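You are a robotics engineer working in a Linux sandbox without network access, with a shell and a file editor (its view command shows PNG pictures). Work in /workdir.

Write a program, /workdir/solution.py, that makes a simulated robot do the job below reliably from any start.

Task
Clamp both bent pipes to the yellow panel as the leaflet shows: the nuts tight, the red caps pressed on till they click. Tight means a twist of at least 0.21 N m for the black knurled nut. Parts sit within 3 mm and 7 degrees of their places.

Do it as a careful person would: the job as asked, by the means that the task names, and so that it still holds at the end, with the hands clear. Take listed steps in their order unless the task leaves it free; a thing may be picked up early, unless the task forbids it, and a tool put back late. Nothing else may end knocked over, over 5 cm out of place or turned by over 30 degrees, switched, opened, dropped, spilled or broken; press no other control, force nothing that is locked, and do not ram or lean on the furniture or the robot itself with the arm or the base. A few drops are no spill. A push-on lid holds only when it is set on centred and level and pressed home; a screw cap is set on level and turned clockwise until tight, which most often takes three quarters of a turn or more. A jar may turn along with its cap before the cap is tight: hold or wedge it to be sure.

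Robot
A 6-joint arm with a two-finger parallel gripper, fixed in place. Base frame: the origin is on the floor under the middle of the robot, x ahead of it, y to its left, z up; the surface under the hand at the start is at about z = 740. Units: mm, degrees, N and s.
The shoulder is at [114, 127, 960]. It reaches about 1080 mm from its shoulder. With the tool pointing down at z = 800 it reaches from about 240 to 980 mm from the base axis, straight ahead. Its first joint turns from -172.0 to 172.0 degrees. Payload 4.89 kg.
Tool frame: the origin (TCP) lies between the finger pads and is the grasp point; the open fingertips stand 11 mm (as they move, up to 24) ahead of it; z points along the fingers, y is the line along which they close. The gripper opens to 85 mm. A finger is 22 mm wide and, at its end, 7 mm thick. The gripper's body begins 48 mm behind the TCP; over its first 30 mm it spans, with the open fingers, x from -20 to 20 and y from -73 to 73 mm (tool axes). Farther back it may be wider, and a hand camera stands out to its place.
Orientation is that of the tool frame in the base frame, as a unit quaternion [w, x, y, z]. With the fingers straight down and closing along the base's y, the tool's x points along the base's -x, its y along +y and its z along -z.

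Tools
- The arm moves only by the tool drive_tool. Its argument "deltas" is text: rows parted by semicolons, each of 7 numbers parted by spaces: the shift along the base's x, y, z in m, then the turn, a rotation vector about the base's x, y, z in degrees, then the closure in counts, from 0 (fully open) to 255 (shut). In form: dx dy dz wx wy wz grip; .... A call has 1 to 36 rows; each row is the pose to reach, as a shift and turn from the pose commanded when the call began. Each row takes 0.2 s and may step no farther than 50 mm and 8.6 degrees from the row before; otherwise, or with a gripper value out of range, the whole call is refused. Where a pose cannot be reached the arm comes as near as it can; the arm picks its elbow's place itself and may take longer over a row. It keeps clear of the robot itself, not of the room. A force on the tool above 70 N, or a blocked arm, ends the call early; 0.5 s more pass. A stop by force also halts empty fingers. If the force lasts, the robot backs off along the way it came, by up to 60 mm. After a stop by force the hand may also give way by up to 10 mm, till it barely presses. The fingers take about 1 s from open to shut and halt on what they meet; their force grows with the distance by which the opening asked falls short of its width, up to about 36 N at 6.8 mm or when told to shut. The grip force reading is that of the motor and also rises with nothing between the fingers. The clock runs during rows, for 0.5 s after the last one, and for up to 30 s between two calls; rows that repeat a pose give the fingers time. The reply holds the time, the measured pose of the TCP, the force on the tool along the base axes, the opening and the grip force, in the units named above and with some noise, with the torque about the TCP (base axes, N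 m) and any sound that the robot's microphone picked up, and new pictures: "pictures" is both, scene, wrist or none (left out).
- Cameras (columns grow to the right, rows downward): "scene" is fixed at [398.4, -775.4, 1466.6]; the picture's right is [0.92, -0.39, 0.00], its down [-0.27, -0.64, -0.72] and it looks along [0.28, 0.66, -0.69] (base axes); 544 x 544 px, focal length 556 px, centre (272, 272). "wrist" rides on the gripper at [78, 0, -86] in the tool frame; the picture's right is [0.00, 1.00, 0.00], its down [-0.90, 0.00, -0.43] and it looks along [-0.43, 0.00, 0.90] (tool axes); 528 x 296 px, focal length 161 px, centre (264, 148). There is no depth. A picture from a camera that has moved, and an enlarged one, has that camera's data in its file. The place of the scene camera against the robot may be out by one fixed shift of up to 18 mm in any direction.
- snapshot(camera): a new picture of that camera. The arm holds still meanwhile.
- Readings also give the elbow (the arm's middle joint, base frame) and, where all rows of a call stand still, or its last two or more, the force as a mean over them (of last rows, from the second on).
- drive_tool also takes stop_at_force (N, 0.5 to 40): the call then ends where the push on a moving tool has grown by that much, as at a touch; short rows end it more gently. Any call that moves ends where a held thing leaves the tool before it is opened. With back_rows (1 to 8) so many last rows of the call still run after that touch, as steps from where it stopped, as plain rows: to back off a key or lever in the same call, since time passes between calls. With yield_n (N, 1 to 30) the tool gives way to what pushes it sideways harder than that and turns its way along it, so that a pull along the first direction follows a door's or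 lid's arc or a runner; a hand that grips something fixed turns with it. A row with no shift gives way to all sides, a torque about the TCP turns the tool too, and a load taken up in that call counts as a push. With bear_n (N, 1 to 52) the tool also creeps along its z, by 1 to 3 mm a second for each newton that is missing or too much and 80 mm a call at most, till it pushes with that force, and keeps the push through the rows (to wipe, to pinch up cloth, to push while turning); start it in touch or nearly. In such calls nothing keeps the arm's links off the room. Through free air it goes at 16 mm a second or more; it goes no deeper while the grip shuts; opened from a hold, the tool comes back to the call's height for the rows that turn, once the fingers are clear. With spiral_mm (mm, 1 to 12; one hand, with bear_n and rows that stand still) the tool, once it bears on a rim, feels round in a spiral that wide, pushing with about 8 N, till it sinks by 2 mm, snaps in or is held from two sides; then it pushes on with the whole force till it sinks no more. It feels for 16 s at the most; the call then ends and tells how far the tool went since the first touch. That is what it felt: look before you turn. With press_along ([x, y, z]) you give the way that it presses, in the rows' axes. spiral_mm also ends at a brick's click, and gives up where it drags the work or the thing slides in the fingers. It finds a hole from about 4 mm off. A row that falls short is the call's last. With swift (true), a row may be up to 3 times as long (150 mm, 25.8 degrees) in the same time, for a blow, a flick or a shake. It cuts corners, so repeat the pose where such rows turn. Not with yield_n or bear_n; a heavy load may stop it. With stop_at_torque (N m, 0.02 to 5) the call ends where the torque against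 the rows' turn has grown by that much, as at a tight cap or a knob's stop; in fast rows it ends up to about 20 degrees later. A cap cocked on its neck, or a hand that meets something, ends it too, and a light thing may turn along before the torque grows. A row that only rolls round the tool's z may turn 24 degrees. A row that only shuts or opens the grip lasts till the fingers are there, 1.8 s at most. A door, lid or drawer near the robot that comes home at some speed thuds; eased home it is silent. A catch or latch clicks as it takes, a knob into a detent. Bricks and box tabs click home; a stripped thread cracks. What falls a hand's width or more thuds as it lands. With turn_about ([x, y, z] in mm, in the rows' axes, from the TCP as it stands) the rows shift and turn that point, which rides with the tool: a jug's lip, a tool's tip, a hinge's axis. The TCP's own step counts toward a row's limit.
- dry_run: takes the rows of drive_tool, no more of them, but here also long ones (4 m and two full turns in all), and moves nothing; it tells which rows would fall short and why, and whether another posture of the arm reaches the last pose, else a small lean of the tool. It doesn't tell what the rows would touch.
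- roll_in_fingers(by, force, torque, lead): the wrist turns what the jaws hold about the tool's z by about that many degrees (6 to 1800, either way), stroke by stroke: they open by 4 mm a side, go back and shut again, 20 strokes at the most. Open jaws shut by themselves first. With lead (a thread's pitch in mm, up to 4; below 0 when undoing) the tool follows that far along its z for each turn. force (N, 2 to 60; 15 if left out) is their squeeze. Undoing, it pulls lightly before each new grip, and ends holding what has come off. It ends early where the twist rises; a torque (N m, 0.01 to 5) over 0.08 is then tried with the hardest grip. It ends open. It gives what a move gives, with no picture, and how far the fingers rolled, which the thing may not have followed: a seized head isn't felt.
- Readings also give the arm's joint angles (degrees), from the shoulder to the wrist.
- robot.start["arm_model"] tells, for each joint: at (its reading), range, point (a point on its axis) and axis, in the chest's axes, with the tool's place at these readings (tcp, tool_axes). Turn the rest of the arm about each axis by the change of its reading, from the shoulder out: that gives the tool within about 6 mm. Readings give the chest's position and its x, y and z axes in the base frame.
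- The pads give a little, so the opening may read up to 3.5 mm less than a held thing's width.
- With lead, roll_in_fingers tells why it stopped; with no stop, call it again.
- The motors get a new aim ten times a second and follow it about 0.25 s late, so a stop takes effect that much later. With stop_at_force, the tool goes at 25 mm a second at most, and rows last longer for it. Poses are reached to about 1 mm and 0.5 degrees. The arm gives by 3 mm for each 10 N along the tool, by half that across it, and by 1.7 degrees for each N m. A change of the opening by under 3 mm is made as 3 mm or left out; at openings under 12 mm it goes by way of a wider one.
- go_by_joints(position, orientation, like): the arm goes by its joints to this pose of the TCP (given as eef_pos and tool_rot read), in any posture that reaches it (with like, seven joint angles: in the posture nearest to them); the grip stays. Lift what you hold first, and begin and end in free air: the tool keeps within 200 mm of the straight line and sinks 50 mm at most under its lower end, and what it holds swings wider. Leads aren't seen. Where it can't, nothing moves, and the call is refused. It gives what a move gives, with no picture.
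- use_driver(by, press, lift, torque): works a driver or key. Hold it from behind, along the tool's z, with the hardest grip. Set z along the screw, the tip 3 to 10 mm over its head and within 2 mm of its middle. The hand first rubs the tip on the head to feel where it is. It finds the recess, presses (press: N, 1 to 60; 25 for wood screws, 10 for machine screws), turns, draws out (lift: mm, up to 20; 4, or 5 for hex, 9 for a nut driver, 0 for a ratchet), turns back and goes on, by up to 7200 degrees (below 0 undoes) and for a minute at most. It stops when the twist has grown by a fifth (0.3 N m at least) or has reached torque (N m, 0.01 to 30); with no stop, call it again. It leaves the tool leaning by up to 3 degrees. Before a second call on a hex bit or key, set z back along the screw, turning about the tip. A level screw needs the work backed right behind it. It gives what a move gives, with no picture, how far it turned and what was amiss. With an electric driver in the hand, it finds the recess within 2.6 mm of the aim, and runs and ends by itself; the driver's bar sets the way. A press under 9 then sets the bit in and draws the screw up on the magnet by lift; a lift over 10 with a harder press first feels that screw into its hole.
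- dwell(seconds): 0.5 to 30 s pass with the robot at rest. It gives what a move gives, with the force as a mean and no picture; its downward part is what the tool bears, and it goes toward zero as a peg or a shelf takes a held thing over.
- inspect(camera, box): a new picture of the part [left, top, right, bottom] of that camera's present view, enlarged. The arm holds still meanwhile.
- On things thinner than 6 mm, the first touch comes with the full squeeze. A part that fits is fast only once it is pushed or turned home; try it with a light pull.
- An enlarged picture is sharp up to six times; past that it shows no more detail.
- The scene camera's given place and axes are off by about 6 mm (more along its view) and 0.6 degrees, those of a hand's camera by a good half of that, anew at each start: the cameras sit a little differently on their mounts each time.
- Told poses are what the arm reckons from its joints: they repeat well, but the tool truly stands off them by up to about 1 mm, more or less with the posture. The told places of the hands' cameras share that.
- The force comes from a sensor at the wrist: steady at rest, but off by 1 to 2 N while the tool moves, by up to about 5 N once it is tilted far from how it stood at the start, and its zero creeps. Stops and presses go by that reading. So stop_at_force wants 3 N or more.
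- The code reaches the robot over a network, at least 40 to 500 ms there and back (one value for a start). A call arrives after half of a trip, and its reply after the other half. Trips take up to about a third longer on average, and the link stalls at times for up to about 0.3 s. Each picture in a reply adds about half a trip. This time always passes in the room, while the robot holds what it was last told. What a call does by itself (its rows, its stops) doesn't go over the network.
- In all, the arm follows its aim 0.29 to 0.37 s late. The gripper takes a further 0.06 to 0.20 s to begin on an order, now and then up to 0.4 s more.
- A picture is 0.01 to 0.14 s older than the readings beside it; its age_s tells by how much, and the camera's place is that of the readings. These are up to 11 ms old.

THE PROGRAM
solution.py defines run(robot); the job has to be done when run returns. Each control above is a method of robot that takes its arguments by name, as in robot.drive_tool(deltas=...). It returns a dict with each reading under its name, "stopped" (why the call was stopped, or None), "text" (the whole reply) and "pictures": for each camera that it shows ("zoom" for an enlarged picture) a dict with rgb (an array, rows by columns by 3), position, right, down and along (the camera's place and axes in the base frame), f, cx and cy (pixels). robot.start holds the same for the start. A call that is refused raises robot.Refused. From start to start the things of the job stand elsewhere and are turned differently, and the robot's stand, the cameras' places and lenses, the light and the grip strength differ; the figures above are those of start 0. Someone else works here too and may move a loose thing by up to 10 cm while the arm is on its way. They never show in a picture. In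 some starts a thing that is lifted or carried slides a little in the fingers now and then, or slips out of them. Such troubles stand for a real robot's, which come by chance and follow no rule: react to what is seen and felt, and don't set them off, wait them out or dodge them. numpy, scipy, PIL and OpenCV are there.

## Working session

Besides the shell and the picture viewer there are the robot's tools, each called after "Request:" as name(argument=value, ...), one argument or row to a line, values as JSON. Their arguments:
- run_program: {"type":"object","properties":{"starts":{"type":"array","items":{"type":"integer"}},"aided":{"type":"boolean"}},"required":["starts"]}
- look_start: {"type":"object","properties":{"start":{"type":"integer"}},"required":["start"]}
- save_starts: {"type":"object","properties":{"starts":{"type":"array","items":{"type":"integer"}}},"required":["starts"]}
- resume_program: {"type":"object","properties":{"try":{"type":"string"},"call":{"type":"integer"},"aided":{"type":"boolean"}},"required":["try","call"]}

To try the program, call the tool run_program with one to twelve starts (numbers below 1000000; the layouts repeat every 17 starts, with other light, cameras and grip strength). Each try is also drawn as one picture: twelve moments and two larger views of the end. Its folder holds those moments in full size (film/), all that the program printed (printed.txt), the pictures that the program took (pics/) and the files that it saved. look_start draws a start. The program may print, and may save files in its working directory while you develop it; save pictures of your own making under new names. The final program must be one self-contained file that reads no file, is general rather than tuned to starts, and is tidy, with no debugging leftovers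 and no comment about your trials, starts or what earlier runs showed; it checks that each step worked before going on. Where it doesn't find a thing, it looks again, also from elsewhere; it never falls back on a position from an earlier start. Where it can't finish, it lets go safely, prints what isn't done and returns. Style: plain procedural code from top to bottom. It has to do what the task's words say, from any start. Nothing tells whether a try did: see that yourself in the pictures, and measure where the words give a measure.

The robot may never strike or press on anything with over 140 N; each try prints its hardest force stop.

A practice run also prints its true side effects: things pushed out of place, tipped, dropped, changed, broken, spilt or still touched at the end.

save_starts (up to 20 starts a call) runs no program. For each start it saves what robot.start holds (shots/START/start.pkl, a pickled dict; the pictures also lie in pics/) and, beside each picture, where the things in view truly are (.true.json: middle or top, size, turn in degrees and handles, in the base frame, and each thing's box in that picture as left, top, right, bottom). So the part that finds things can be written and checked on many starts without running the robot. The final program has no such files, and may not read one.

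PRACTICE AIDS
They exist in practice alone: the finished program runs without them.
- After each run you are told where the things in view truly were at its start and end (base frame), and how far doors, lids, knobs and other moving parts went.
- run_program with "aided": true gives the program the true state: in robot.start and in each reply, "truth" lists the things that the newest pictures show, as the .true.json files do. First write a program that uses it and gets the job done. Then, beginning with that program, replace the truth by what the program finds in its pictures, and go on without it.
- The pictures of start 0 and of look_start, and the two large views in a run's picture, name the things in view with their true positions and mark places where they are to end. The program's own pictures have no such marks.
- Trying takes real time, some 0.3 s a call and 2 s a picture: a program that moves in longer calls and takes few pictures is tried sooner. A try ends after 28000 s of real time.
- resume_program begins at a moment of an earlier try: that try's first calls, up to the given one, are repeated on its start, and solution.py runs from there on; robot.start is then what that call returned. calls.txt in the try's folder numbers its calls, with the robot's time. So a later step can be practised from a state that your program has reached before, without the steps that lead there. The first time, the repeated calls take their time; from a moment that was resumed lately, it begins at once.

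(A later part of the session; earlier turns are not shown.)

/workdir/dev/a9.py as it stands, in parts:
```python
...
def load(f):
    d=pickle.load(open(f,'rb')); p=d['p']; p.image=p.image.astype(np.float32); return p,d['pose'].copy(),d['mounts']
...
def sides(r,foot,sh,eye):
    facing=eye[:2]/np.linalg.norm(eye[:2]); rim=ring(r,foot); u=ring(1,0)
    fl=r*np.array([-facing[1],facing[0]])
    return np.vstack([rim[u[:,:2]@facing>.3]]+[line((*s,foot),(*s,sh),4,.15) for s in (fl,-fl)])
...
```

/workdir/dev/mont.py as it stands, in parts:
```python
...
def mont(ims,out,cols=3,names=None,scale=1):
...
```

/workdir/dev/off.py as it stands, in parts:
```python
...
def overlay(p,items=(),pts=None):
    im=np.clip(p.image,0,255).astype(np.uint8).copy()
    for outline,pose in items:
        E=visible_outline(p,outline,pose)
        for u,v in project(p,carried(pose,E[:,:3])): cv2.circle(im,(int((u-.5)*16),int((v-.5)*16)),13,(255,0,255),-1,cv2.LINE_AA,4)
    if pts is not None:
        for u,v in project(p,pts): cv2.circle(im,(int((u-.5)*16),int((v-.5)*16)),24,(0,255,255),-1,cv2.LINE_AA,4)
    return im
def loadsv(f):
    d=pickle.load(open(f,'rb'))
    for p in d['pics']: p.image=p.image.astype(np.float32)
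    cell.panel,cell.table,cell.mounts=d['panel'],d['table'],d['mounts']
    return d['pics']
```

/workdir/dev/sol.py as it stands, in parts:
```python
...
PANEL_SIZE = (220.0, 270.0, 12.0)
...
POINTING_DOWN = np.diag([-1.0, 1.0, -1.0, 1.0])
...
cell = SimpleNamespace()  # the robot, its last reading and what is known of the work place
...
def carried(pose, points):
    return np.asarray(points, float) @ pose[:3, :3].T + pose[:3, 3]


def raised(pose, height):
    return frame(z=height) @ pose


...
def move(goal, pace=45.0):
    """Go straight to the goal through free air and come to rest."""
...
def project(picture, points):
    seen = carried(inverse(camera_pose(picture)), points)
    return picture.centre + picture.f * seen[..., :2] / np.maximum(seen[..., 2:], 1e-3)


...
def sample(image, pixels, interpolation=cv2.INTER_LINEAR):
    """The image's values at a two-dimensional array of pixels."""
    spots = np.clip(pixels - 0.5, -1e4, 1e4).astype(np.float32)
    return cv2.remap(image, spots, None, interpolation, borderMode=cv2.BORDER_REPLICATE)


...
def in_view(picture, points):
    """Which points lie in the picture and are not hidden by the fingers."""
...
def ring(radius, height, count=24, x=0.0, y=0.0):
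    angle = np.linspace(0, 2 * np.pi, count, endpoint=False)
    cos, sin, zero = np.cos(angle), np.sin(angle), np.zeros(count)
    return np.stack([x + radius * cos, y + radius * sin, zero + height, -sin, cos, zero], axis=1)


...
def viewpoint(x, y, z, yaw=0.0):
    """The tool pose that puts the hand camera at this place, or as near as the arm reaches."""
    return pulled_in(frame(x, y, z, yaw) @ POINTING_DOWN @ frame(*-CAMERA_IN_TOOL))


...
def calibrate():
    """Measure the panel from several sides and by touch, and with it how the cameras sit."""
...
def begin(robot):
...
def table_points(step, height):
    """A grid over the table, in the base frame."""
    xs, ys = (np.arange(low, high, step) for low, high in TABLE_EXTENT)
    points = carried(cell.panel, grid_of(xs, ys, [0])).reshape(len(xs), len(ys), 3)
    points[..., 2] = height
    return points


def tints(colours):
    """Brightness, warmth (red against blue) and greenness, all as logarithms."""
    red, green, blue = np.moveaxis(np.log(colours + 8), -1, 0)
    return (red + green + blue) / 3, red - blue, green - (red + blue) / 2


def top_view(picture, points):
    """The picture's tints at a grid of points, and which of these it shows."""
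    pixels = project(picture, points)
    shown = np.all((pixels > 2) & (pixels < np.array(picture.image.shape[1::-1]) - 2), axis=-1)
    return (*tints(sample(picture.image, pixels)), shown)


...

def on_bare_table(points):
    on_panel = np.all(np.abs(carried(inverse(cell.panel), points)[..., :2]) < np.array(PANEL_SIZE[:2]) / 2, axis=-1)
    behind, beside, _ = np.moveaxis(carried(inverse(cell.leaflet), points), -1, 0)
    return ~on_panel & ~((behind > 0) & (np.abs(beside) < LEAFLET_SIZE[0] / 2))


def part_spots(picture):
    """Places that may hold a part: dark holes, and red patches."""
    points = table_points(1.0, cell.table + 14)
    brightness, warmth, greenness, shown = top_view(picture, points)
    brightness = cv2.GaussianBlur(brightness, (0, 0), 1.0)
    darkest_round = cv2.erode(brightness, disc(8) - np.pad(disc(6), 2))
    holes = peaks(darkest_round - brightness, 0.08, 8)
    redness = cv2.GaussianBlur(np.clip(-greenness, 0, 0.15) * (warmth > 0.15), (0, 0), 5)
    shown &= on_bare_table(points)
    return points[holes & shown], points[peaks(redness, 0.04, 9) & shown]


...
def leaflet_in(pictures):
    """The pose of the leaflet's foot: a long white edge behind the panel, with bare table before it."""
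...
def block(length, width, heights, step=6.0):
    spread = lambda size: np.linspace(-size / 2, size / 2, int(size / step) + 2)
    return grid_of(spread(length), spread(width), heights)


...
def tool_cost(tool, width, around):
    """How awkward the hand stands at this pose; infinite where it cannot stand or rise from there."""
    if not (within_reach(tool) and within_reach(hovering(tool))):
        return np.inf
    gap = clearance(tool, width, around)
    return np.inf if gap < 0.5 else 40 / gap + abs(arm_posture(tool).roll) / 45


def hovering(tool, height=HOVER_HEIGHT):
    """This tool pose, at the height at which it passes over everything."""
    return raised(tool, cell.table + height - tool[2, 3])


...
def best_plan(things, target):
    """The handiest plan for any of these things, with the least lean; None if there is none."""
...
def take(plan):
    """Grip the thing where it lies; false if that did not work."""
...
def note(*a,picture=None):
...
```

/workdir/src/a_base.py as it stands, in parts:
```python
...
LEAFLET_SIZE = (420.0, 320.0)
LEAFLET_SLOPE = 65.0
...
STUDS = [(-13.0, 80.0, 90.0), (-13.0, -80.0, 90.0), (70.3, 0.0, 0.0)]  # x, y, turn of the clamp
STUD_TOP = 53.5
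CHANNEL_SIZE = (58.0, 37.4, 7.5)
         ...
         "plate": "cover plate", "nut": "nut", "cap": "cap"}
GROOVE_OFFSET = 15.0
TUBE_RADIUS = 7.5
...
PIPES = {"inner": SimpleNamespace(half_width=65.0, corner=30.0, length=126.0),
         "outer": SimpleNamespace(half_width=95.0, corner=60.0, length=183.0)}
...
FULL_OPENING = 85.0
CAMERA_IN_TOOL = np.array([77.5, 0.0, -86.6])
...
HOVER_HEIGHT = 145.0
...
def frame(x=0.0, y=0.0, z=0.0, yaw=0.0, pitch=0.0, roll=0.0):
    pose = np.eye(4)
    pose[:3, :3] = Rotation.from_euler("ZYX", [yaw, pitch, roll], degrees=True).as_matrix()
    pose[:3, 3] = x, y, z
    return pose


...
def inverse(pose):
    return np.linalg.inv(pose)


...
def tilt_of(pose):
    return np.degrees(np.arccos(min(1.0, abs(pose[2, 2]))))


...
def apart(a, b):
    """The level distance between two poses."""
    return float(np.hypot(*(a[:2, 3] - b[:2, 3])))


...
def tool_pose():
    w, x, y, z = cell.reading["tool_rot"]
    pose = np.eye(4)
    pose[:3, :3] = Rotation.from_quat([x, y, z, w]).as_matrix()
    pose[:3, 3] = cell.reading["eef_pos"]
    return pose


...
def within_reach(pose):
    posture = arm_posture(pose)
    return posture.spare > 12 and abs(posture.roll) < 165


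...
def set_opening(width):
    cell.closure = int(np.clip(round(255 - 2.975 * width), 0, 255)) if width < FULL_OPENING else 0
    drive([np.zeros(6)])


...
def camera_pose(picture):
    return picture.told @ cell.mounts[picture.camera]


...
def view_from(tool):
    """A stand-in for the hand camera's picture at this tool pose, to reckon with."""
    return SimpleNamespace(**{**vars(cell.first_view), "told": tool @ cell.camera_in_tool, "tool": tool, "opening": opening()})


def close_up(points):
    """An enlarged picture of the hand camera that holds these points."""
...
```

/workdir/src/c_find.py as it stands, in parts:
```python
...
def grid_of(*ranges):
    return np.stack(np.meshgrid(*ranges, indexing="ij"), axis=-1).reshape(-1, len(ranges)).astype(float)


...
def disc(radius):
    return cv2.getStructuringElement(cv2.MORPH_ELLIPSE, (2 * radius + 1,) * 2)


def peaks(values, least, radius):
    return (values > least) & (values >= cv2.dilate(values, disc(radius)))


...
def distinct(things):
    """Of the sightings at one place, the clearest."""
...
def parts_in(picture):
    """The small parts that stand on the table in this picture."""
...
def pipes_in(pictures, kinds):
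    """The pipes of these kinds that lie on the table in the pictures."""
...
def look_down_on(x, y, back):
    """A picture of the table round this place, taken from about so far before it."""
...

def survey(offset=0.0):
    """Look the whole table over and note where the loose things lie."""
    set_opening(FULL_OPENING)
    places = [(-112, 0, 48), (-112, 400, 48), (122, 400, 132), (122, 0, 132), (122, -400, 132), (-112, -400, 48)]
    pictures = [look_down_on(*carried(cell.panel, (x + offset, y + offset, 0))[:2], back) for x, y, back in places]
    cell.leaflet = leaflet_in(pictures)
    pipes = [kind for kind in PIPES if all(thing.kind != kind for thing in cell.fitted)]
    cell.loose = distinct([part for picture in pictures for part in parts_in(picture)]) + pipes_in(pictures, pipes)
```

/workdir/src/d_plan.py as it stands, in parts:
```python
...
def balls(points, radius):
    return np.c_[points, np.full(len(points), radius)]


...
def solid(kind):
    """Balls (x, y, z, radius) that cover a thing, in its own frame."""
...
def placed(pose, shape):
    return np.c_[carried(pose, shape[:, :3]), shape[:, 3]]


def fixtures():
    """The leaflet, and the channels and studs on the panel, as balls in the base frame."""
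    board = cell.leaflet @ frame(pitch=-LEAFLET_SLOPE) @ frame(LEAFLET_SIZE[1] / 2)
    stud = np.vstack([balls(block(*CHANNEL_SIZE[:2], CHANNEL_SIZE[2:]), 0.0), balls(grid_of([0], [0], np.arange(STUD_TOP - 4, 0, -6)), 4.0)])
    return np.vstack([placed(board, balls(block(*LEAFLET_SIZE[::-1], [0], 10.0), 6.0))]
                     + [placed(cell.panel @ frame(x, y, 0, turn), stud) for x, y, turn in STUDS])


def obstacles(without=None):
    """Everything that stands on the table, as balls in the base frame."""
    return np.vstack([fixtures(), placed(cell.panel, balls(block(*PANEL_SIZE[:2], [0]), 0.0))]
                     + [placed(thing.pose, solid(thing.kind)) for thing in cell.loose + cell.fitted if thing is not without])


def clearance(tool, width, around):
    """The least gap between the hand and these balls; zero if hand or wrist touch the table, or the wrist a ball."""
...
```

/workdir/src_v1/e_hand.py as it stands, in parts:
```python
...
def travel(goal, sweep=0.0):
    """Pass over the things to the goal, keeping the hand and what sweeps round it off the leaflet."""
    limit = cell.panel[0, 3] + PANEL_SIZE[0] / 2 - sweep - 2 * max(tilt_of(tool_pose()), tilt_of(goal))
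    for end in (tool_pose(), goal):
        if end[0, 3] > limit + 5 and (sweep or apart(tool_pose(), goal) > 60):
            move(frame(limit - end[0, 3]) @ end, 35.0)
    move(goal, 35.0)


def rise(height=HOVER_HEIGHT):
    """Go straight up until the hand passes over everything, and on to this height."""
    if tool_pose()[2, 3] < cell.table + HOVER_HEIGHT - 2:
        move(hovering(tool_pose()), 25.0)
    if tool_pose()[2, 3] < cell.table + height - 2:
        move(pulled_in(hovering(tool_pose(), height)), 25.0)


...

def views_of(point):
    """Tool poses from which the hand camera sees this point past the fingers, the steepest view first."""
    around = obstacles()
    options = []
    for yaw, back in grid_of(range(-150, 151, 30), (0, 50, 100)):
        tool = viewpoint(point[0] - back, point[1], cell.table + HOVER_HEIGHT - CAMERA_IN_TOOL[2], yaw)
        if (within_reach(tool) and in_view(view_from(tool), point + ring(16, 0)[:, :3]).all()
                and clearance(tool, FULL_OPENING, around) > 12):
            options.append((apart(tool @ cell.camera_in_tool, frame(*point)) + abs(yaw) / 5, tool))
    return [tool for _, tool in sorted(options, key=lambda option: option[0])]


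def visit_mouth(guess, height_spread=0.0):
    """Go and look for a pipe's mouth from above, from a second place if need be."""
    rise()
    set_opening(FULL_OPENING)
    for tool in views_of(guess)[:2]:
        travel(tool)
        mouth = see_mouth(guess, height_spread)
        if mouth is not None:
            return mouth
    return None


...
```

View /workdir/start0/pics/000_scene.png

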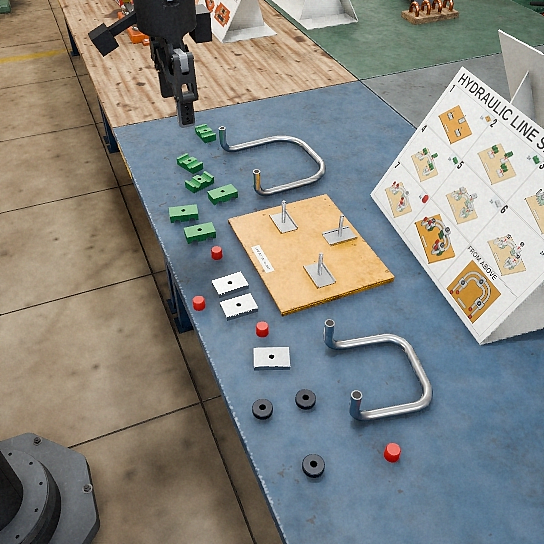

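```bash
cd /workdir/dev && (time python3 t11.py 1) 2>&1 | tail -20; (time python3 t12.py) 2>&1 | tail -15
```

```text
22 inner 0 [ 886.34 -474.21] [ 117.81 -296.79] (14, array([-52.9 ,  28.31,   0.  ])) 0.2
25 inner 0 [ 849.75 -444.4 ] [  81.38 -316.87] (0, array([-53.17,  27.81,   0.  ])) 0.4
25 inner 0 [ 841.81 -443.39] [  73.44 -315.85] (0, array([-53.09,  27.96,   0.  ])) 0.5
30 inner 0 [1055.37 -537.71] [ 237.58 -309.74] (42, array([-53.46,  27.24,   0.  ])) 0.1
30 inner 0 [ 964.17 -606.13] [ 146.33 -378.1 ] (28, array([-50.8 ,  31.93,   0.  ])) 0.1
{'lower': [51, 0, 0], 'outer': [51, 0, 0], 'inner': [51, 5, 0], 'upper': [51, 0, 0], 'plate': [51, 0, 0], 'nut': [51, 0, 0], 'cap': [68, 0, 0]}

real	2m33.281s
user	2m16.535s
sys	0m15.523s
33 1 inner [ 929.31 -361.15  808.17] 25 off 1 yaw 120 0.07 s
33 2 inner [1055.39 -301.28  808.17] 11 off 132 yaw 90 0.07 s
33 2 inner [ 925.47 -305.92  808.17] 26 off 1 yaw 120 0.07 s
33 3 inner [ 983.16 -431.53  808.17] 13 off 107 yaw 90 0.06 s
33 3 inner [ 853.2  -428.34  808.17] 26 off 1 yaw 90 0.05 s
33 0 outer [955.86 391.82 808.17] 22 off 20 yaw -150 0.05 s
33 1 outer [1031.39  406.14  808.17] 11 off 138 yaw -90 0.05 s
33 1 outer [842.25 424.19 808.17] 26 off 1 yaw -90 0.04 s
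33 2 outer [949.69 418.57 808.17] 22 off 39 yaw -120 0.05 s
33 3 outer [927.71 441.8  808.17] 22 off 29 yaw -120 0.04 s
272 0

real	0m15.111s
user	0m14.929s
sys	0m0.083s
```

```bash
cd /workdir/dev && cat v3.py t10.py mont.py nv.py; ls sv | head -50; ls ../runs/044_start4*/ | grep -c sv_; du -sh ../runs; df -h . | tail -1
```

```text
from off import *
ims=[]
for s,n,k in [(43,7,0),(47,12,3),(45,43,5),(46,34,0)]:
    P=loadsv(f'../runs/044_start{s}/sv_{n:02d}.pkl'); p=P[k]
    L=np.log(p.image+8); rg=L[...,0]-L[...,1]; gb=L[...,1]-L[...,2]
    g=lambda v,lo,hi: cv2.applyColorMap(np.clip((v-lo)/(hi-lo)*255,0,255).astype(np.uint8),cv2.COLORMAP_JET)[...,::-1]
    ims+=[overlay(p),g(rg,-.5,.5),g(gb,-.5,.5)]
mont(ims,'/workdir/pics/t.png',3,['']*12,0.9)
from off import *
import collections
for s in map(int,sys.argv[1:]):
    P=loadsv(f'sv/{s}.pkl')[:6]; cell.leaflet=leaflet_in(P)
    F=distinct([f for p in P for f in parts_in(p)])
    print(s,dict(sorted(collections.Counter(f.kind for f in F).items())),{k:round(float(min(f.clarity for f in F if f.kind==k)),2) for k in SIZES})
import sys,pickle,cv2,numpy as np
def mont(ims,out,cols=3,names=None,scale=1):
    h=max(i.shape[0] for i in ims); w=max(i.shape[1] for i in ims)
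    rows=(len(ims)+cols-1)//cols
    W=np.zeros((rows*h,cols*w,3),np.uint8)
    for k,i in enumerate(ims):
        i=np.ascontiguousarray(i).copy()
        if i.ndim==2: i=np.dstack([i]*3)
        if names: cv2.putText(i,str(names[k]),(3,14),0,.5,(255,255,0),1)
        W[k//cols*h:k//cols*h+i.shape[0],k%cols*w:k%cols*w+i.shape[1]]=i
    if scale!=1: W=cv2.resize(W,None,fx=scale,fy=scale,interpolation=cv2.INTER_AREA if scale<1 else cv2.INTER_CUBIC)
    cv2.imwrite(out,W[...,::-1])
if __name__=='__main__':
    import re
    L=[p for p in pickle.load(open(sys.argv[1],'rb')) if re.fullmatch(sys.argv[2],p['name'])]
    mont([p['rgb'] for p in L],'/workdir/pics/t.png',int(sys.argv[3]) if len(sys.argv)>3 else 3,[p['name'] for p in L],float(sys.argv[4]) if len(sys.argv)>4 else 1)
import sys,glob,cv2
import os
if os.path.exists("/workdir/pics/t.png"): os.remove("/workdir/pics/t.png")
sys.path.insert(0,'/workdir/dev')
from mont import mont
# nv.py run cols scale n n n
d=glob.glob(f'/workdir/runs/{sys.argv[1]}')[0]
fs=[glob.glob(f'{d}/n{int(n):03d}*.jpg')[0] for n in sys.argv[4:]]
mont([cv2.imread(f)[...,::-1] for f in fs],'/workdir/pics/t.png',int(sys.argv[2]),[f.split('/')[-1][:-4] for f in fs],float(sys.argv[3]))
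0.found
0.pkl
1.found
1.pkl
10.found
10.pkl
11.found
11.pkl
12.found
12.pkl
13.found
13.pkl
14.found
14.pkl
15.found
15.pkl
16.found
16.pkl
17.found
17.pkl
18.found
18.pkl
19.found
19.pkl
2.found
2.pkl
20.found
20.pkl
21.found
21.pkl
22.found
22.pkl
23.found
23.pkl
24.found
24.pkl
25.found
25.pkl
26.found
26.pkl
27.found
27.pkl
28.found
28.pkl
29.found
29.pkl
3.found
3.pkl
30.found
30.pkl
22
2.3G	../runs
/dev/vda        252G  4.0G   78G   5% /
```

```bash
cd /workdir/dev && cat > u1.py <<'E'
from off import *
# colour statistics of the known parts, the table and the panel
for s in range(17,34):
    P=loadsv(f'sv/{s}.pkl')[:6]; d=pickle.load(open(f'sv/{s}.found','rb')); vars(cell).update(d)
    out={}
    def stat(pts):
        v=[]
        for p in P:
            m=in_view(p,pts)
            if m.any(): v.append(np.log(sample(p.image,project(p,pts[m])[None])[0]+8))
        L=np.vstack(v); return np.c_[L.mean(1),L[:,0]-L[:,1],L[:,1]-L[:,2]]
    for kind,r,z in [('nut',10,15),('plate',12,10),('cap',4,17),('upper',11,17.3)]:
        pts=np.vstack([carried(t.pose,ring(r,z)[:,:3]) for t in cell.loose if t.kind==kind]); out[kind]=stat(pts)
    tp=table_points(20,cell.table).reshape(-1,3); out['table']=stat(tp[on_bare_table(tp)])
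    out['panel']=stat(carried(cell.panel,block(150,200,[0],20)))
    print(s,' | '.join('%s %s'%(k[:3],' '.join('%5.2f'%x for x in np.median(v,0))) for k,v in out.items()))
E
python3 u1.py
```

```text
17 nut  5.02 -0.10 -0.12 | pla  5.41 -0.06 -0.05 | cap  4.51  1.13  0.11 | upp  5.09 -0.38  0.21 | tab  4.76 -0.29 -0.23 | pan  5.16  0.17  0.38
18 nut  4.31 -0.07 -0.09 | pla  5.28 -0.02 -0.02 | cap  4.92  0.67  0.07 | upp  4.87 -0.42  0.31 | tab  4.71 -0.24 -0.17 | pan  5.05  0.20  0.41
19 nut  3.92 -0.04 -0.10 | pla  5.38  0.00 -0.00 | cap  5.01  0.65  0.08 | upp  5.00 -0.35  0.27 | tab  4.75 -0.25 -0.18 | pan  5.11  0.22  0.42
20 nut  4.32 -0.02 -0.08 | pla  5.30 -0.01 -0.02 | cap  4.83  0.76  0.10 | upp  4.96 -0.40  0.29 | tab  4.81 -0.19 -0.16 | pan  5.10  0.21  0.37
21 nut  4.45 -0.05 -0.10 | pla  5.19 -0.02 -0.02 | cap  4.54  1.07  0.14 | upp  4.90 -0.34  0.24 | tab  4.70 -0.24 -0.19 | pan  5.01  0.22  0.41
22 nut  4.64 -0.04 -0.01 | pla  5.38 -0.04 -0.00 | cap  5.09  0.57  0.09 | upp  5.14 -0.33  0.26 | tab  4.96 -0.19 -0.09 | pan  5.28  0.13  0.23
23 nut  4.50  0.00 -0.02 | pla  5.34 -0.00  0.00 | cap  5.08  0.64  0.12 | upp  5.12 -0.30  0.28 | tab  4.79 -0.16 -0.11 | pan  5.21  0.22  0.36
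24 nut  4.82 -0.05 -0.06 | pla  5.33 -0.04 -0.02 | cap  4.97  0.70  0.10 | upp  5.07 -0.33  0.24 | tab  4.85 -0.21 -0.14 | pan  5.20  0.16  0.27
25 nut  4.56 -0.01 -0.03 | pla  5.30  0.01  0.02 | cap  5.00  0.56  0.08 | upp  4.93 -0.38  0.35 | tab  4.77 -0.19 -0.12 | pan  5.09  0.24  0.46
26 nut  4.49 -0.00 -0.02 | pla  5.25  0.02  0.01 | cap  4.61  1.02  0.32 | upp  4.96 -0.29  0.31 | tab  4.74 -0.17 -0.11 | pan  5.08  0.25  0.42
27 nut  4.51  0.04 -0.05 | pla  5.42  0.04  0.02 | cap  4.61  1.07  0.24 | upp  5.15 -0.21  0.24 | tab  4.92 -0.10 -0.10 | pan  5.27  0.20  0.22
28 nut  4.21  0.01 -0.04 | pla  5.23  0.02  0.01 | cap  4.80  0.77  0.13 | upp  4.84 -0.34  0.33 | tab  4.65 -0.17 -0.13 | pan  4.98  0.25  0.46
29 nut  4.40 -0.01 -0.03 | pla  5.22  0.01  0.01 | cap  4.71  0.92  0.19 | upp  5.00 -0.32  0.30 | tab  4.77 -0.19 -0.12 | pan  5.13  0.23  0.43
30 nut  4.54 -0.03 -0.10 | pla  5.45 -0.00 -0.01 | cap  5.15  0.57  0.07 | upp  5.13 -0.32  0.25 | tab  4.96 -0.20 -0.16 | pan  5.27  0.20  0.33
31 nut  4.71 -0.01  0.00 | pla  5.37  0.00  0.02 | cap  4.80  0.85  0.20 | upp  4.91 -0.44  0.42 | tab  4.59 -0.20 -0.11 | pan  5.01  0.27  0.64
32 nut  4.31 -0.04 -0.08 | pla  5.10  0.01 -0.01 | cap  4.81  0.55  0.05 | upp  4.87 -0.24  0.19 | tab  4.67 -0.15 -0.13 | pan  4.98  0.17  0.20
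33 nut  4.76 -0.03 -0.07 | pla  5.42 -0.00  0.01 | cap  5.18  0.51  0.07 | upp  5.16 -0.24  0.21 | tab  4.96 -0.17 -0.13 | pan  5.31  0.15  0.22
```

```bash
cd /workdir/dev && cat > u2.py <<'E'
from off import *
def calib(P):
    tp=table_points(20,cell.table); cell.leaflet=leaflet_in(P); v=[]
    for p in P:
        b,w,g,sh=top_view(p,tp); m=sh&on_bare_table(tp); v.append(np.c_[b[m],w[m]])
    cell.table_tint=np.median(np.vstack(v),0)
def likeness(kind,colours):
    brightness,warmth,greenness=tints(colours)
    if kind in('lower','upper'): lead=(greenness-np.abs(warmth)/2)/0.12
    elif kind=='cap': lead=np.minimum(-greenness/0.12,warmth/0.3)
    else:
        lead=np.minimum(2.0-2.4*np.abs(warmth/cell.table_tint[1]),2-np.abs(greenness)/0.06)
        if kind=='nut': lead=np.minimum(lead,(cell.table_tint[0]+0.35-brightness)/0.3)
    return np.clip(lead,0,1)
if __name__=='__main__':
    ims=[]
    for f,k in [('../runs/044_start43/sv_07.pkl',0),('../runs/044_start47/sv_12.pkl',3),('sv/17.pkl',5),('sv/27.pkl',1),('sv/33.pkl',0)]:
        P=loadsv(f)[:6]; calib(P); p=P[k]; print(cell.table_tint)
        g=lambda k:(likeness(k,p.image)*255).astype(np.uint8)
        ims+=[overlay(p),np.dstack([g('cap'),g('upper'),g('plate')]),g('nut')]
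    mont(ims,'/workdir/pics/t.png',3,None,0.9)
E
python3 u2.py
```

```text
[ 4.59 -0.39]
[ 4.78 -0.36]
[ 4.76 -0.51]
[ 4.92 -0.2 ]
[ 4.96 -0.3 ]
```

View /workdir/pics/t.png

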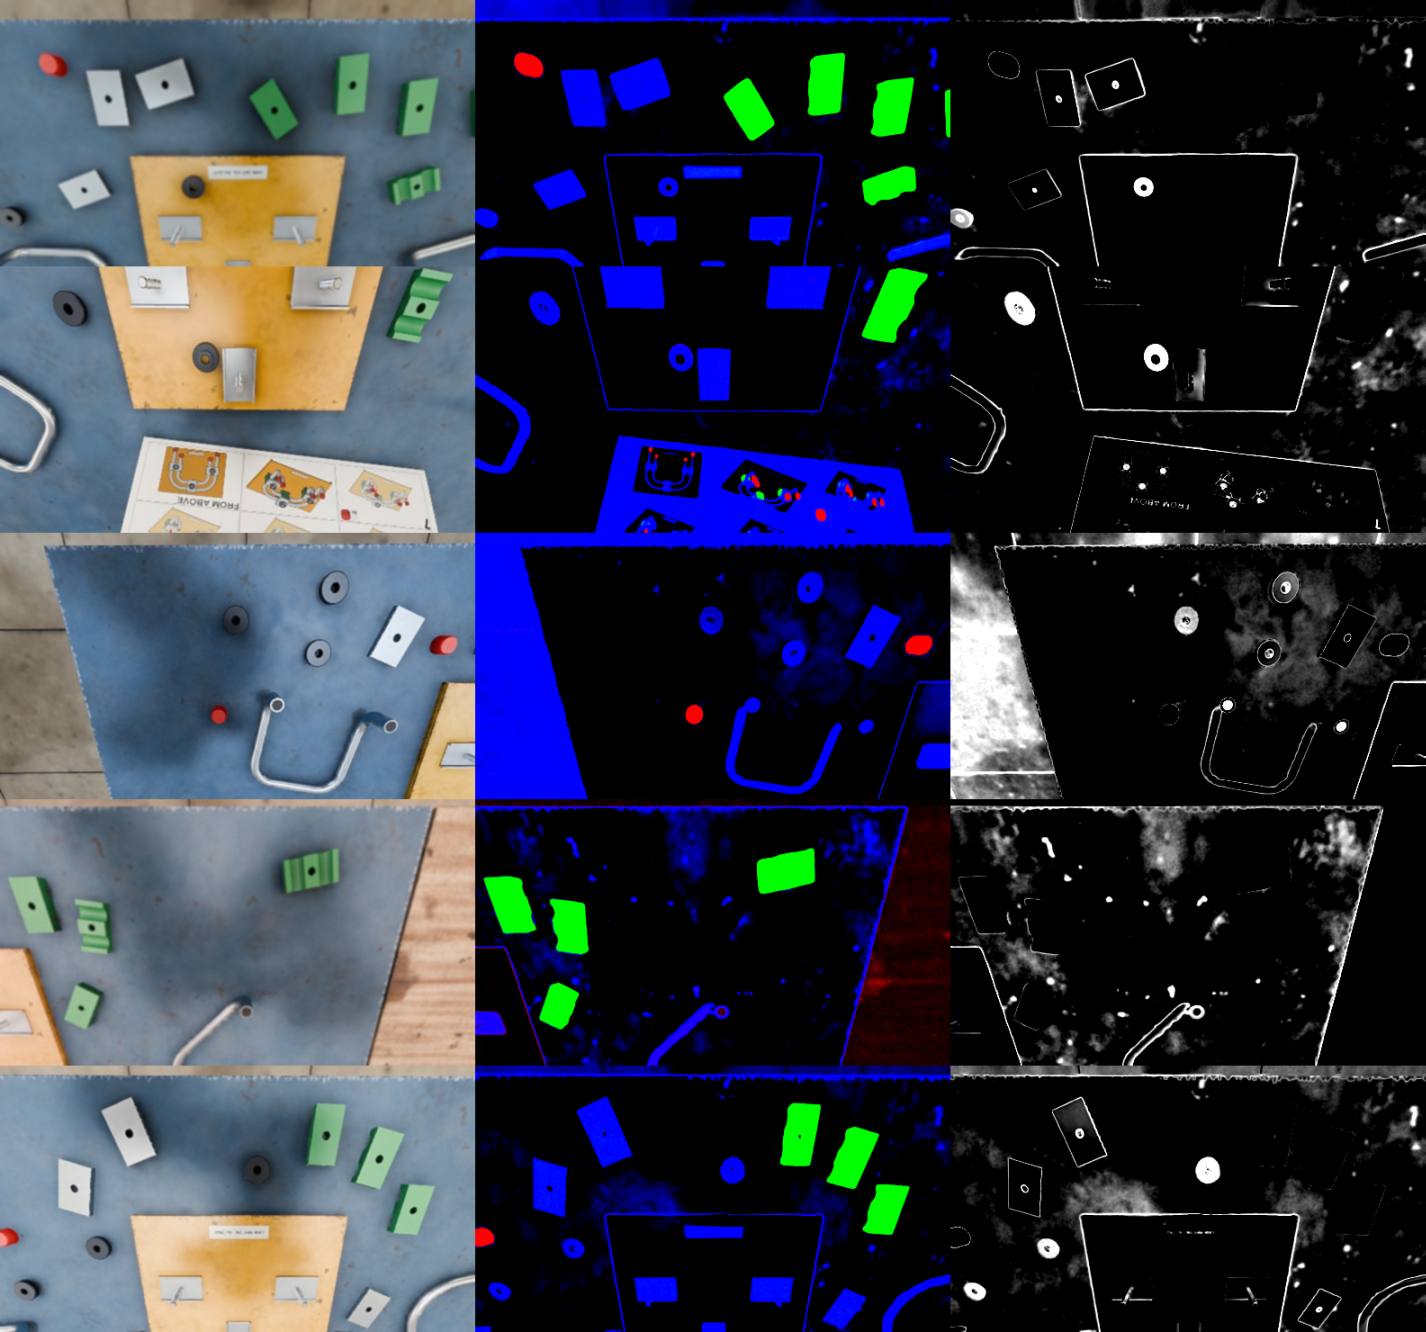

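```bash
cd /workdir && python3 - <<'E'
import re
p='src/e_hand.py'; s=open(p).read()
old=s[s.index('def views_of(point):'):s.index('def visit_mouth')]
new='''def views_of(point, radius=16.0, offset=(0, 0)):
    """Tool poses from which the hand camera sees round this point past the fingers; those first
    that put it nearest to the place above the point, or so far off it."""
    around, wanted = obstacles(), frame(*point[:2] + offset)
    options = []
    for yaw, back in grid_of(range(-150, 151, 30), (0, 50, 100)):
        tool = viewpoint(wanted[0, 3] - back, wanted[1, 3], cell.table + HOVER_HEIGHT - CAMERA_IN_TOOL[2], yaw)
        if (within_reach(tool) and in_view(view_from(tool), point + ring(radius, 0)[:, :3]).all()
                and clearance(tool, FULL_OPENING, around) > 12):
            options.append((apart(tool @ cell.camera_in_tool, wanted) + abs(yaw) / 5, tool))
    return [tool for _, tool in sorted(options, key=lambda option: option[0])]


'''
s=s.replace(old,new).replace('2 * max(tilt_of(tool_pose()), tilt_of(goal))','4 * max(tilt_of(tool_pose()), tilt_of(goal))')
open(p,'w').write(s)
open('src/e_stray.py','w').write('''

# ---------------------------------------------------------------- finding things that have fallen

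def likeness(kind, colours):
    """How much these colours are those of a thing of this kind (0 to 1)."""
    _, warmth, greenness = tints(colours)
    if COLOURS[kind] == "green":
        lead = (greenness - np.abs(warmth) / 2) / 0.12
    elif COLOURS[kind] == "red":
        lead = np.minimum(-greenness / 0.12, warmth / 0.3)
    else:
        lead = np.minimum(2 - 2.4 * np.abs(warmth / cell.table_warmth), 2 - np.abs(greenness) / 0.06)
    return np.clip(lead, 0, 1)


def covered(picture, shape):
    """Which pixels show these balls."""
    mask = np.zeros(picture.image.shape[:2], np.uint8)
    depths = carried(inverse(camera_pose(picture)), shape[:, :3])[:, 2]
    for pixel, radius in zip(project(picture, shape[depths > 20, :3]), ((shape[:, 3] + 4.5) * picture.f / depths)[depths > 20]):
        cv2.circle(mask, [int(v) for v in pixel], int(radius + 0.5), 1, -1)
    return mask > 0


def look_alikes(kind):
    """The fixtures and the known things of this kind's colour, as balls."""
    things = [thing for thing in cell.loose + cell.fitted if COLOURS[thing.kind] == COLOURS[kind]]
    shapes = [placed(thing.pose, solid(thing.kind)) for thing in things]
    return np.vstack(shapes + [fixtures() if COLOURS[kind] == "grey" else leaflet_balls()])


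def stray_spots(pictures, kind):
    """Places where this kind's colour shows on nothing that is known, the likeliest first."""
    points = table_points(2.0, cell.table + 20)
    known = look_alikes(kind)
    mass = np.zeros(points.shape[:2], np.float32)
    for picture in pictures:
        unknown = likeness(kind, picture.image) * ~covered(picture, known)
        seen = sample(unknown, project(picture, points)) * top_view(picture, points)[3]
        mass = np.maximum(mass, cv2.GaussianBlur(cv2.morphologyEx(seen, cv2.MORPH_OPEN, disc(1)) ** 2, (0, 0), 4))
    found = peaks(mass, 0.15, 15)
    merit = mass[found] - np.linalg.norm(points[found] - cell.lost_at, axis=1) / 500
    return points[found][np.argsort(-merit)]


def views_round(spot):
    """Close pictures of a place from above and from three sides."""
    rise()
    set_opening(FULL_OPENING)
    pictures = []
    for offset in [(0, 0), (70, 130), (-150, 0), (70, -130)]:
        for tool in views_of(spot, 35.0, offset)[:1]:
            travel(tool)
            pictures.append(close_up(spot + grid_of((-45, 45), (-45, 45), (-20, 25))))
    return pictures
''')
p='src/d_plan.py'; s=open(p).read()
old=s[s.index('def fixtures():'):s.index('def obstacles')]
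new='''def leaflet_balls():
    board = cell.leaflet @ frame(pitch=-LEAFLET_SLOPE) @ frame(LEAFLET_SIZE[1] / 2)
    return placed(board, balls(block(*LEAFLET_SIZE[::-1], [0], 10.0), 6.0))


def fixtures():
    """The leaflet, and the channels and studs on the panel, as balls in the base frame."""
    stud = np.vstack([balls(block(*CHANNEL_SIZE[:2], CHANNEL_SIZE[2:]), 0.0), balls(grid_of([0], [0], np.arange(STUD_TOP - 4, 0, -6)), 4.0)])
    return np.vstack([leaflet_balls()] + [placed(cell.panel @ frame(x, y, 0, turn), stud) for x, y, turn in STUDS])


'''
open(p,'w').write(s.replace(old,new))
p='src/a_base.py'; s=open(p).read()
s=s.replace('GROOVE_OFFSET = 15.0','''COLOURS = {"lower": "green", "upper": "green", "cap": "red", "plate": "grey", "nut": "grey", "inner": "grey", "outer": "grey"}
GROOVE_OFFSET = 15.0''')
open(p,'w').write(s)
p='src/c_find.py'; s=open(p).read()
old=s[s.index('def survey('):]
new='''def overview(offset):
    """Pictures of the whole table."""
    rise()
    set_opening(FULL_OPENING)
    places = [(-112, 0, 48), (-112, 400, 48), (122, 400, 132), (122, 0, 132), (122, -400, 132), (-112, -400, 48)]
    return [look_down_on(*carried(cell.panel, (x + offset, y + offset, 0))[:2], back) for x, y, back in places]


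def table_warmth(pictures):
    views = [top_view(picture, table_points(10.0, cell.table)) for picture in pictures]
    return np.median(np.concatenate([warmth[shown] for _, warmth, _, shown in views]))


def survey(offset=0.0):
    """Look the whole table over and note where the loose things lie."""
    pictures = overview(offset)
    cell.leaflet = leaflet_in(pictures)
    cell.table_warmth = table_warmth(pictures)
    pipes = [kind for kind in PIPES if all(thing.kind != kind for thing in cell.fitted)]
    cell.loose = distinct([part for picture in pictures for part in parts_in(picture)]) + pipes_in(pictures, pipes)
    return pictures
'''
open(p,'w').write(s.replace(old,new))
E
python3 dev/build.py; cd dev; cat > u3.py <<'E'
from off import *
import time,collections
ims=[]
for s,n in [(43,7),(43,31),(45,29),(45,43),(46,25),(46,28),(46,34),(46,44),(47,12),(47,16),(47,20)]:
    P=loadsv(f'../runs/044_start{s}/sv_{n:02d}.pkl')[:6]; cell.leaflet=leaflet_in(P); cell.table_warmth=table_warmth(P); cell.fitted=[]
    cell.loose=distinct([f for p in P for f in parts_in(p)])+pipes_in(P,PIPES)
    cell.lost_at=cell.panel[:3,3]
    print(s,n,dict(collections.Counter(f.kind for f in cell.loose)),cell.table_warmth)
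    for kind in ('lower','cap','nut'):
        t=time.time(); sp=stray_spots(P,kind)
        print('  ',kind,len(sp),[tuple(np.round(x[:2]).astype(int).tolist()) for x in carried(inverse(cell.panel),sp)[:9]],'%.1f'%(time.time()-t))
E
python3 u3.py
```

```text
43 7 {'plate': 3, 'upper': 3, 'lower': 3, 'cap': 4, 'nut': 2, 'inner': 1, 'outer': 1} -0.3712008
   lower 0 [] 0.1
   cap 0 [] 0.1
   nut 13 [(-92, -16), (-74, -58), (298, 124), (302, -294), (-250, -178), (-250, 230), (-250, -72), (-250, -610), (-60, 378)] 0.1
43 31 {'plate': 3, 'upper': 3, 'lower': 3, 'cap': 4, 'nut': 2, 'inner': 1, 'outer': 1} -0.36962676
   lower 0 [] 0.1
   cap 0 [] 0.1
   nut 14 [(-92, -14), (-74, -58), (300, 124), (302, -294), (-250, -176), (-250, 230), (-250, -70), (-250, -610), (-60, 378)] 0.1
45 29 {'plate': 3, 'upper': 3, 'lower': 3, 'nut': 3, 'cap': 4, 'inner': 1, 'outer': 1} -0.3891101
   lower 0 [] 0.1
   cap 0 [] 0.1
   nut 23 [(-92, -18), (304, 154), (328, -258), (-250, -76), (-250, -138), (-250, 54), (-250, 236), (-250, 334), (-250, -610)] 0.1
45 43 {'plate': 3, 'upper': 3, 'nut': 3, 'lower': 3, 'cap': 4, 'inner': 1, 'outer': 1} -0.38990498
   lower 0 [] 0.1
   cap 0 [] 0.1
   nut 22 [(-92, -18), (308, 152), (326, -258), (-250, -72), (-250, 236), (-250, -178), (-250, 54), (-250, 126), (-250, 334)] 0.1
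46 25 {'plate': 3, 'lower': 3, 'upper': 3, 'cap': 4, 'nut': 3, 'inner': 1, 'outer': 1} -0.32573938
   lower 0 [] 0.1
   cap 0 [] 0.1
   nut 26 [(-92, -16), (308, 76), (-250, -74), (-250, -126), (-250, -178), (-250, 226), (-250, 54), (-250, 122), (16, -610)] 0.1
46 28 {'plate': 3, 'lower': 4, 'upper': 2, 'cap': 4, 'nut': 3, 'inner': 1, 'outer': 1} -0.32484722
   lower 0 [] 0.1
   cap 0 [] 0.1
   nut 26 [(-92, -18), (310, 78), (-250, -72), (-250, -126), (-250, 220), (-250, 54), (-250, -176), (-250, 122), (14, -610)] 0.1
46 34 {'plate': 3, 'lower': 4, 'upper': 2, 'cap': 4, 'nut': 3, 'inner': 1, 'outer': 1} -0.32395625
   lower 0 [] 0.1
   cap 0 [] 0.1
   nut 26 [(-92, -16), (308, 78), (-250, -74), (-250, -126), (-250, -178), (-250, 54), (-250, 226), (-250, 122), (14, -610)] 0.1
46 44 {'plate': 3, 'lower': 4, 'upper': 2, 'cap': 4, 'nut': 3, 'inner': 1, 'outer': 1} -0.32381296
   lower 0 [] 0.1
   cap 0 [] 0.1
   nut 25 [(-92, -16), (302, 78), (-250, -72), (-250, -124), (-250, 228), (-250, -176), (-250, 56), (-250, 122), (86, -610)] 0.1
47 12 {'plate': 3, 'upper': 3, 'lower': 3, 'nut': 2, 'cap': 4, 'inner': 1, 'outer': 1} -0.33440638
   lower 0 [] 0.1
   cap 0 [] 0.1
   nut 9 [(48, -38), (-92, -16), (294, -132), (308, 266), (-174, -226), (-250, 234), (60, -584), (242, -584), (316, -584)] 0.1
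47 16 {'plate': 3, 'upper': 2, 'lower': 4, 'nut': 2, 'cap': 4, 'inner': 1, 'outer': 1} -0.3335991
   lower 0 [] 0.1
   cap 0 [] 0.1
   nut 9 [(-92, -14), (48, -38), (292, -130), (310, 270), (-174, -226), (-250, 234), (60, -584), (234, -584), (310, -584)] 0.1
47 20 {'plate': 3, 'upper': 2, 'lower': 4, 'nut': 2, 'cap': 4, 'inner': 1, 'outer': 1} -0.33484173
   lower 0 [] 0.1
   cap 0 [] 0.1
   nut 8 [(48, -38), (-92, -14), (294, -132), (310, 266), (-174, -226), (58, -584), (236, -584), (312, -584)] 0.1
```

```bash
cd /workdir && python3 - <<'E'
p='src/e_stray.py'; s=open(p).read()
s=s.replace('''    found = peaks(mass, 0.15, 15)
''','''    found = peaks(mass, 0.15, 15) & ~behind_leaflet(points)
    found[:7] = found[:, :14] = found[:, -14:] = False
''')
open(p,'w').write(s)
p='src/c_find.py'; s=open(p).read()
old=s[s.index('def on_bare_table'):s.index('def part_spots')]
new='''def behind_leaflet(points):
    behind, beside, _ = np.moveaxis(carried(inverse(cell.leaflet), points), -1, 0)
    return (behind > 0) & (np.abs(beside) < LEAFLET_SIZE[0] / 2)


def on_bare_table(points):
    on_panel = np.all(np.abs(carried(inverse(cell.panel), points)[..., :2]) < np.array(PANEL_SIZE[:2]) / 2, axis=-1)
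    return ~on_panel & ~behind_leaflet(points)


'''
open(p,'w').write(s.replace(old,new))
E
python3 dev/build.py
cat > dev/x_drop.py <<'E'


def slim(P): return [SimpleNamespace(**{**vars(p),'image':np.clip(p.image+.5,0,255).astype(np.uint8)}) for p in P]
def dump(name,P,**kw):
    pickle.dump(dict(pics=slim(P),cell={k:v for k,v in vars(cell).items() if k not in('robot','start','first_view','reading')},**kw),open(name,'wb'))
def drop_all(rng,things,place):
    drops=[]
    for th in things:
        try:
            plan=best_plan([th],raised(th.pose,0))
            if plan is None or not take(plan): note('skip',th.kind); rise(); continue
            rise()
            ar=obstacles()
            for _ in range(300):
                x,y,z=place(th,drops)
                tool=frame(x,y,z,rng.uniform(-90,90),rng.choice([rng.uniform(-35,60),rng.uniform(45,62)]))@POINTING_DOWN
                if np.isfinite(tool_cost(tool,85,ar)) and clearance(tool,85,ar)>25: break
            travel(hovering(tool,max(145,z-cell.table))); move(tool)
            set_opening(85); cell.in_hand=None; drops.append((th.kind,tool[:3,3]))
            note('dropped',th.kind,carried(inverse(cell.panel),tool[:3,3]),tilt_of(tool)); rise()
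        except Failed as e: note('FAILED',e); rise(); set_opening(85); cell.in_hand=None
    return drops
def collect(drops):
    P=overview(0); dump('over.pkl',P,drops=drops); n=0
    for kinds in (('lower','upper'),('cap',),('plate','nut')):
        mine=[d for d in drops if d[0] in kinds]
        if not mine: continue
        cell.lost_at=cell.panel[:3,3]; S=stray_spots(P,kinds[0])
        for sp in S[:len(mine)+2]:
            try:
                V=views_round(sp); n+=1; dump('ex%02d.pkl'%n,V,spot=sp,kinds=kinds); note('views',n,kinds,carried(inverse(cell.panel),sp),len(V))
            except Failed as e: note('FAILED',e)
def run(robot):
    begin(robot); calibrate(); survey(); rng=np.random.default_rng(int(robot.start['eef_pos'][0]*10+cell.panel[0,3]*10))
    things=[t for t in cell.loose if t.kind not in PIPES]; rng.shuffle(things)
    def place(th,drops):
        while True:
            p=carried(cell.panel,(rng.uniform(-170,90),rng.uniform(-480,480) if rng.random()<.75 else rng.uniform(-150,150),rng.uniform(70,150)))
            if all(np.hypot(*(p-d[1])[:2])>55 for d in drops) and all(np.hypot(*(p[:2]-t.pose[:2,3]))>70 for t in cell.loose if t.kind not in PIPES): return p
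    collect(drop_all(rng,things,place))
E
cat dev/sol.py dev/x_drop.py > solution.py
```

```text
(no output)
```

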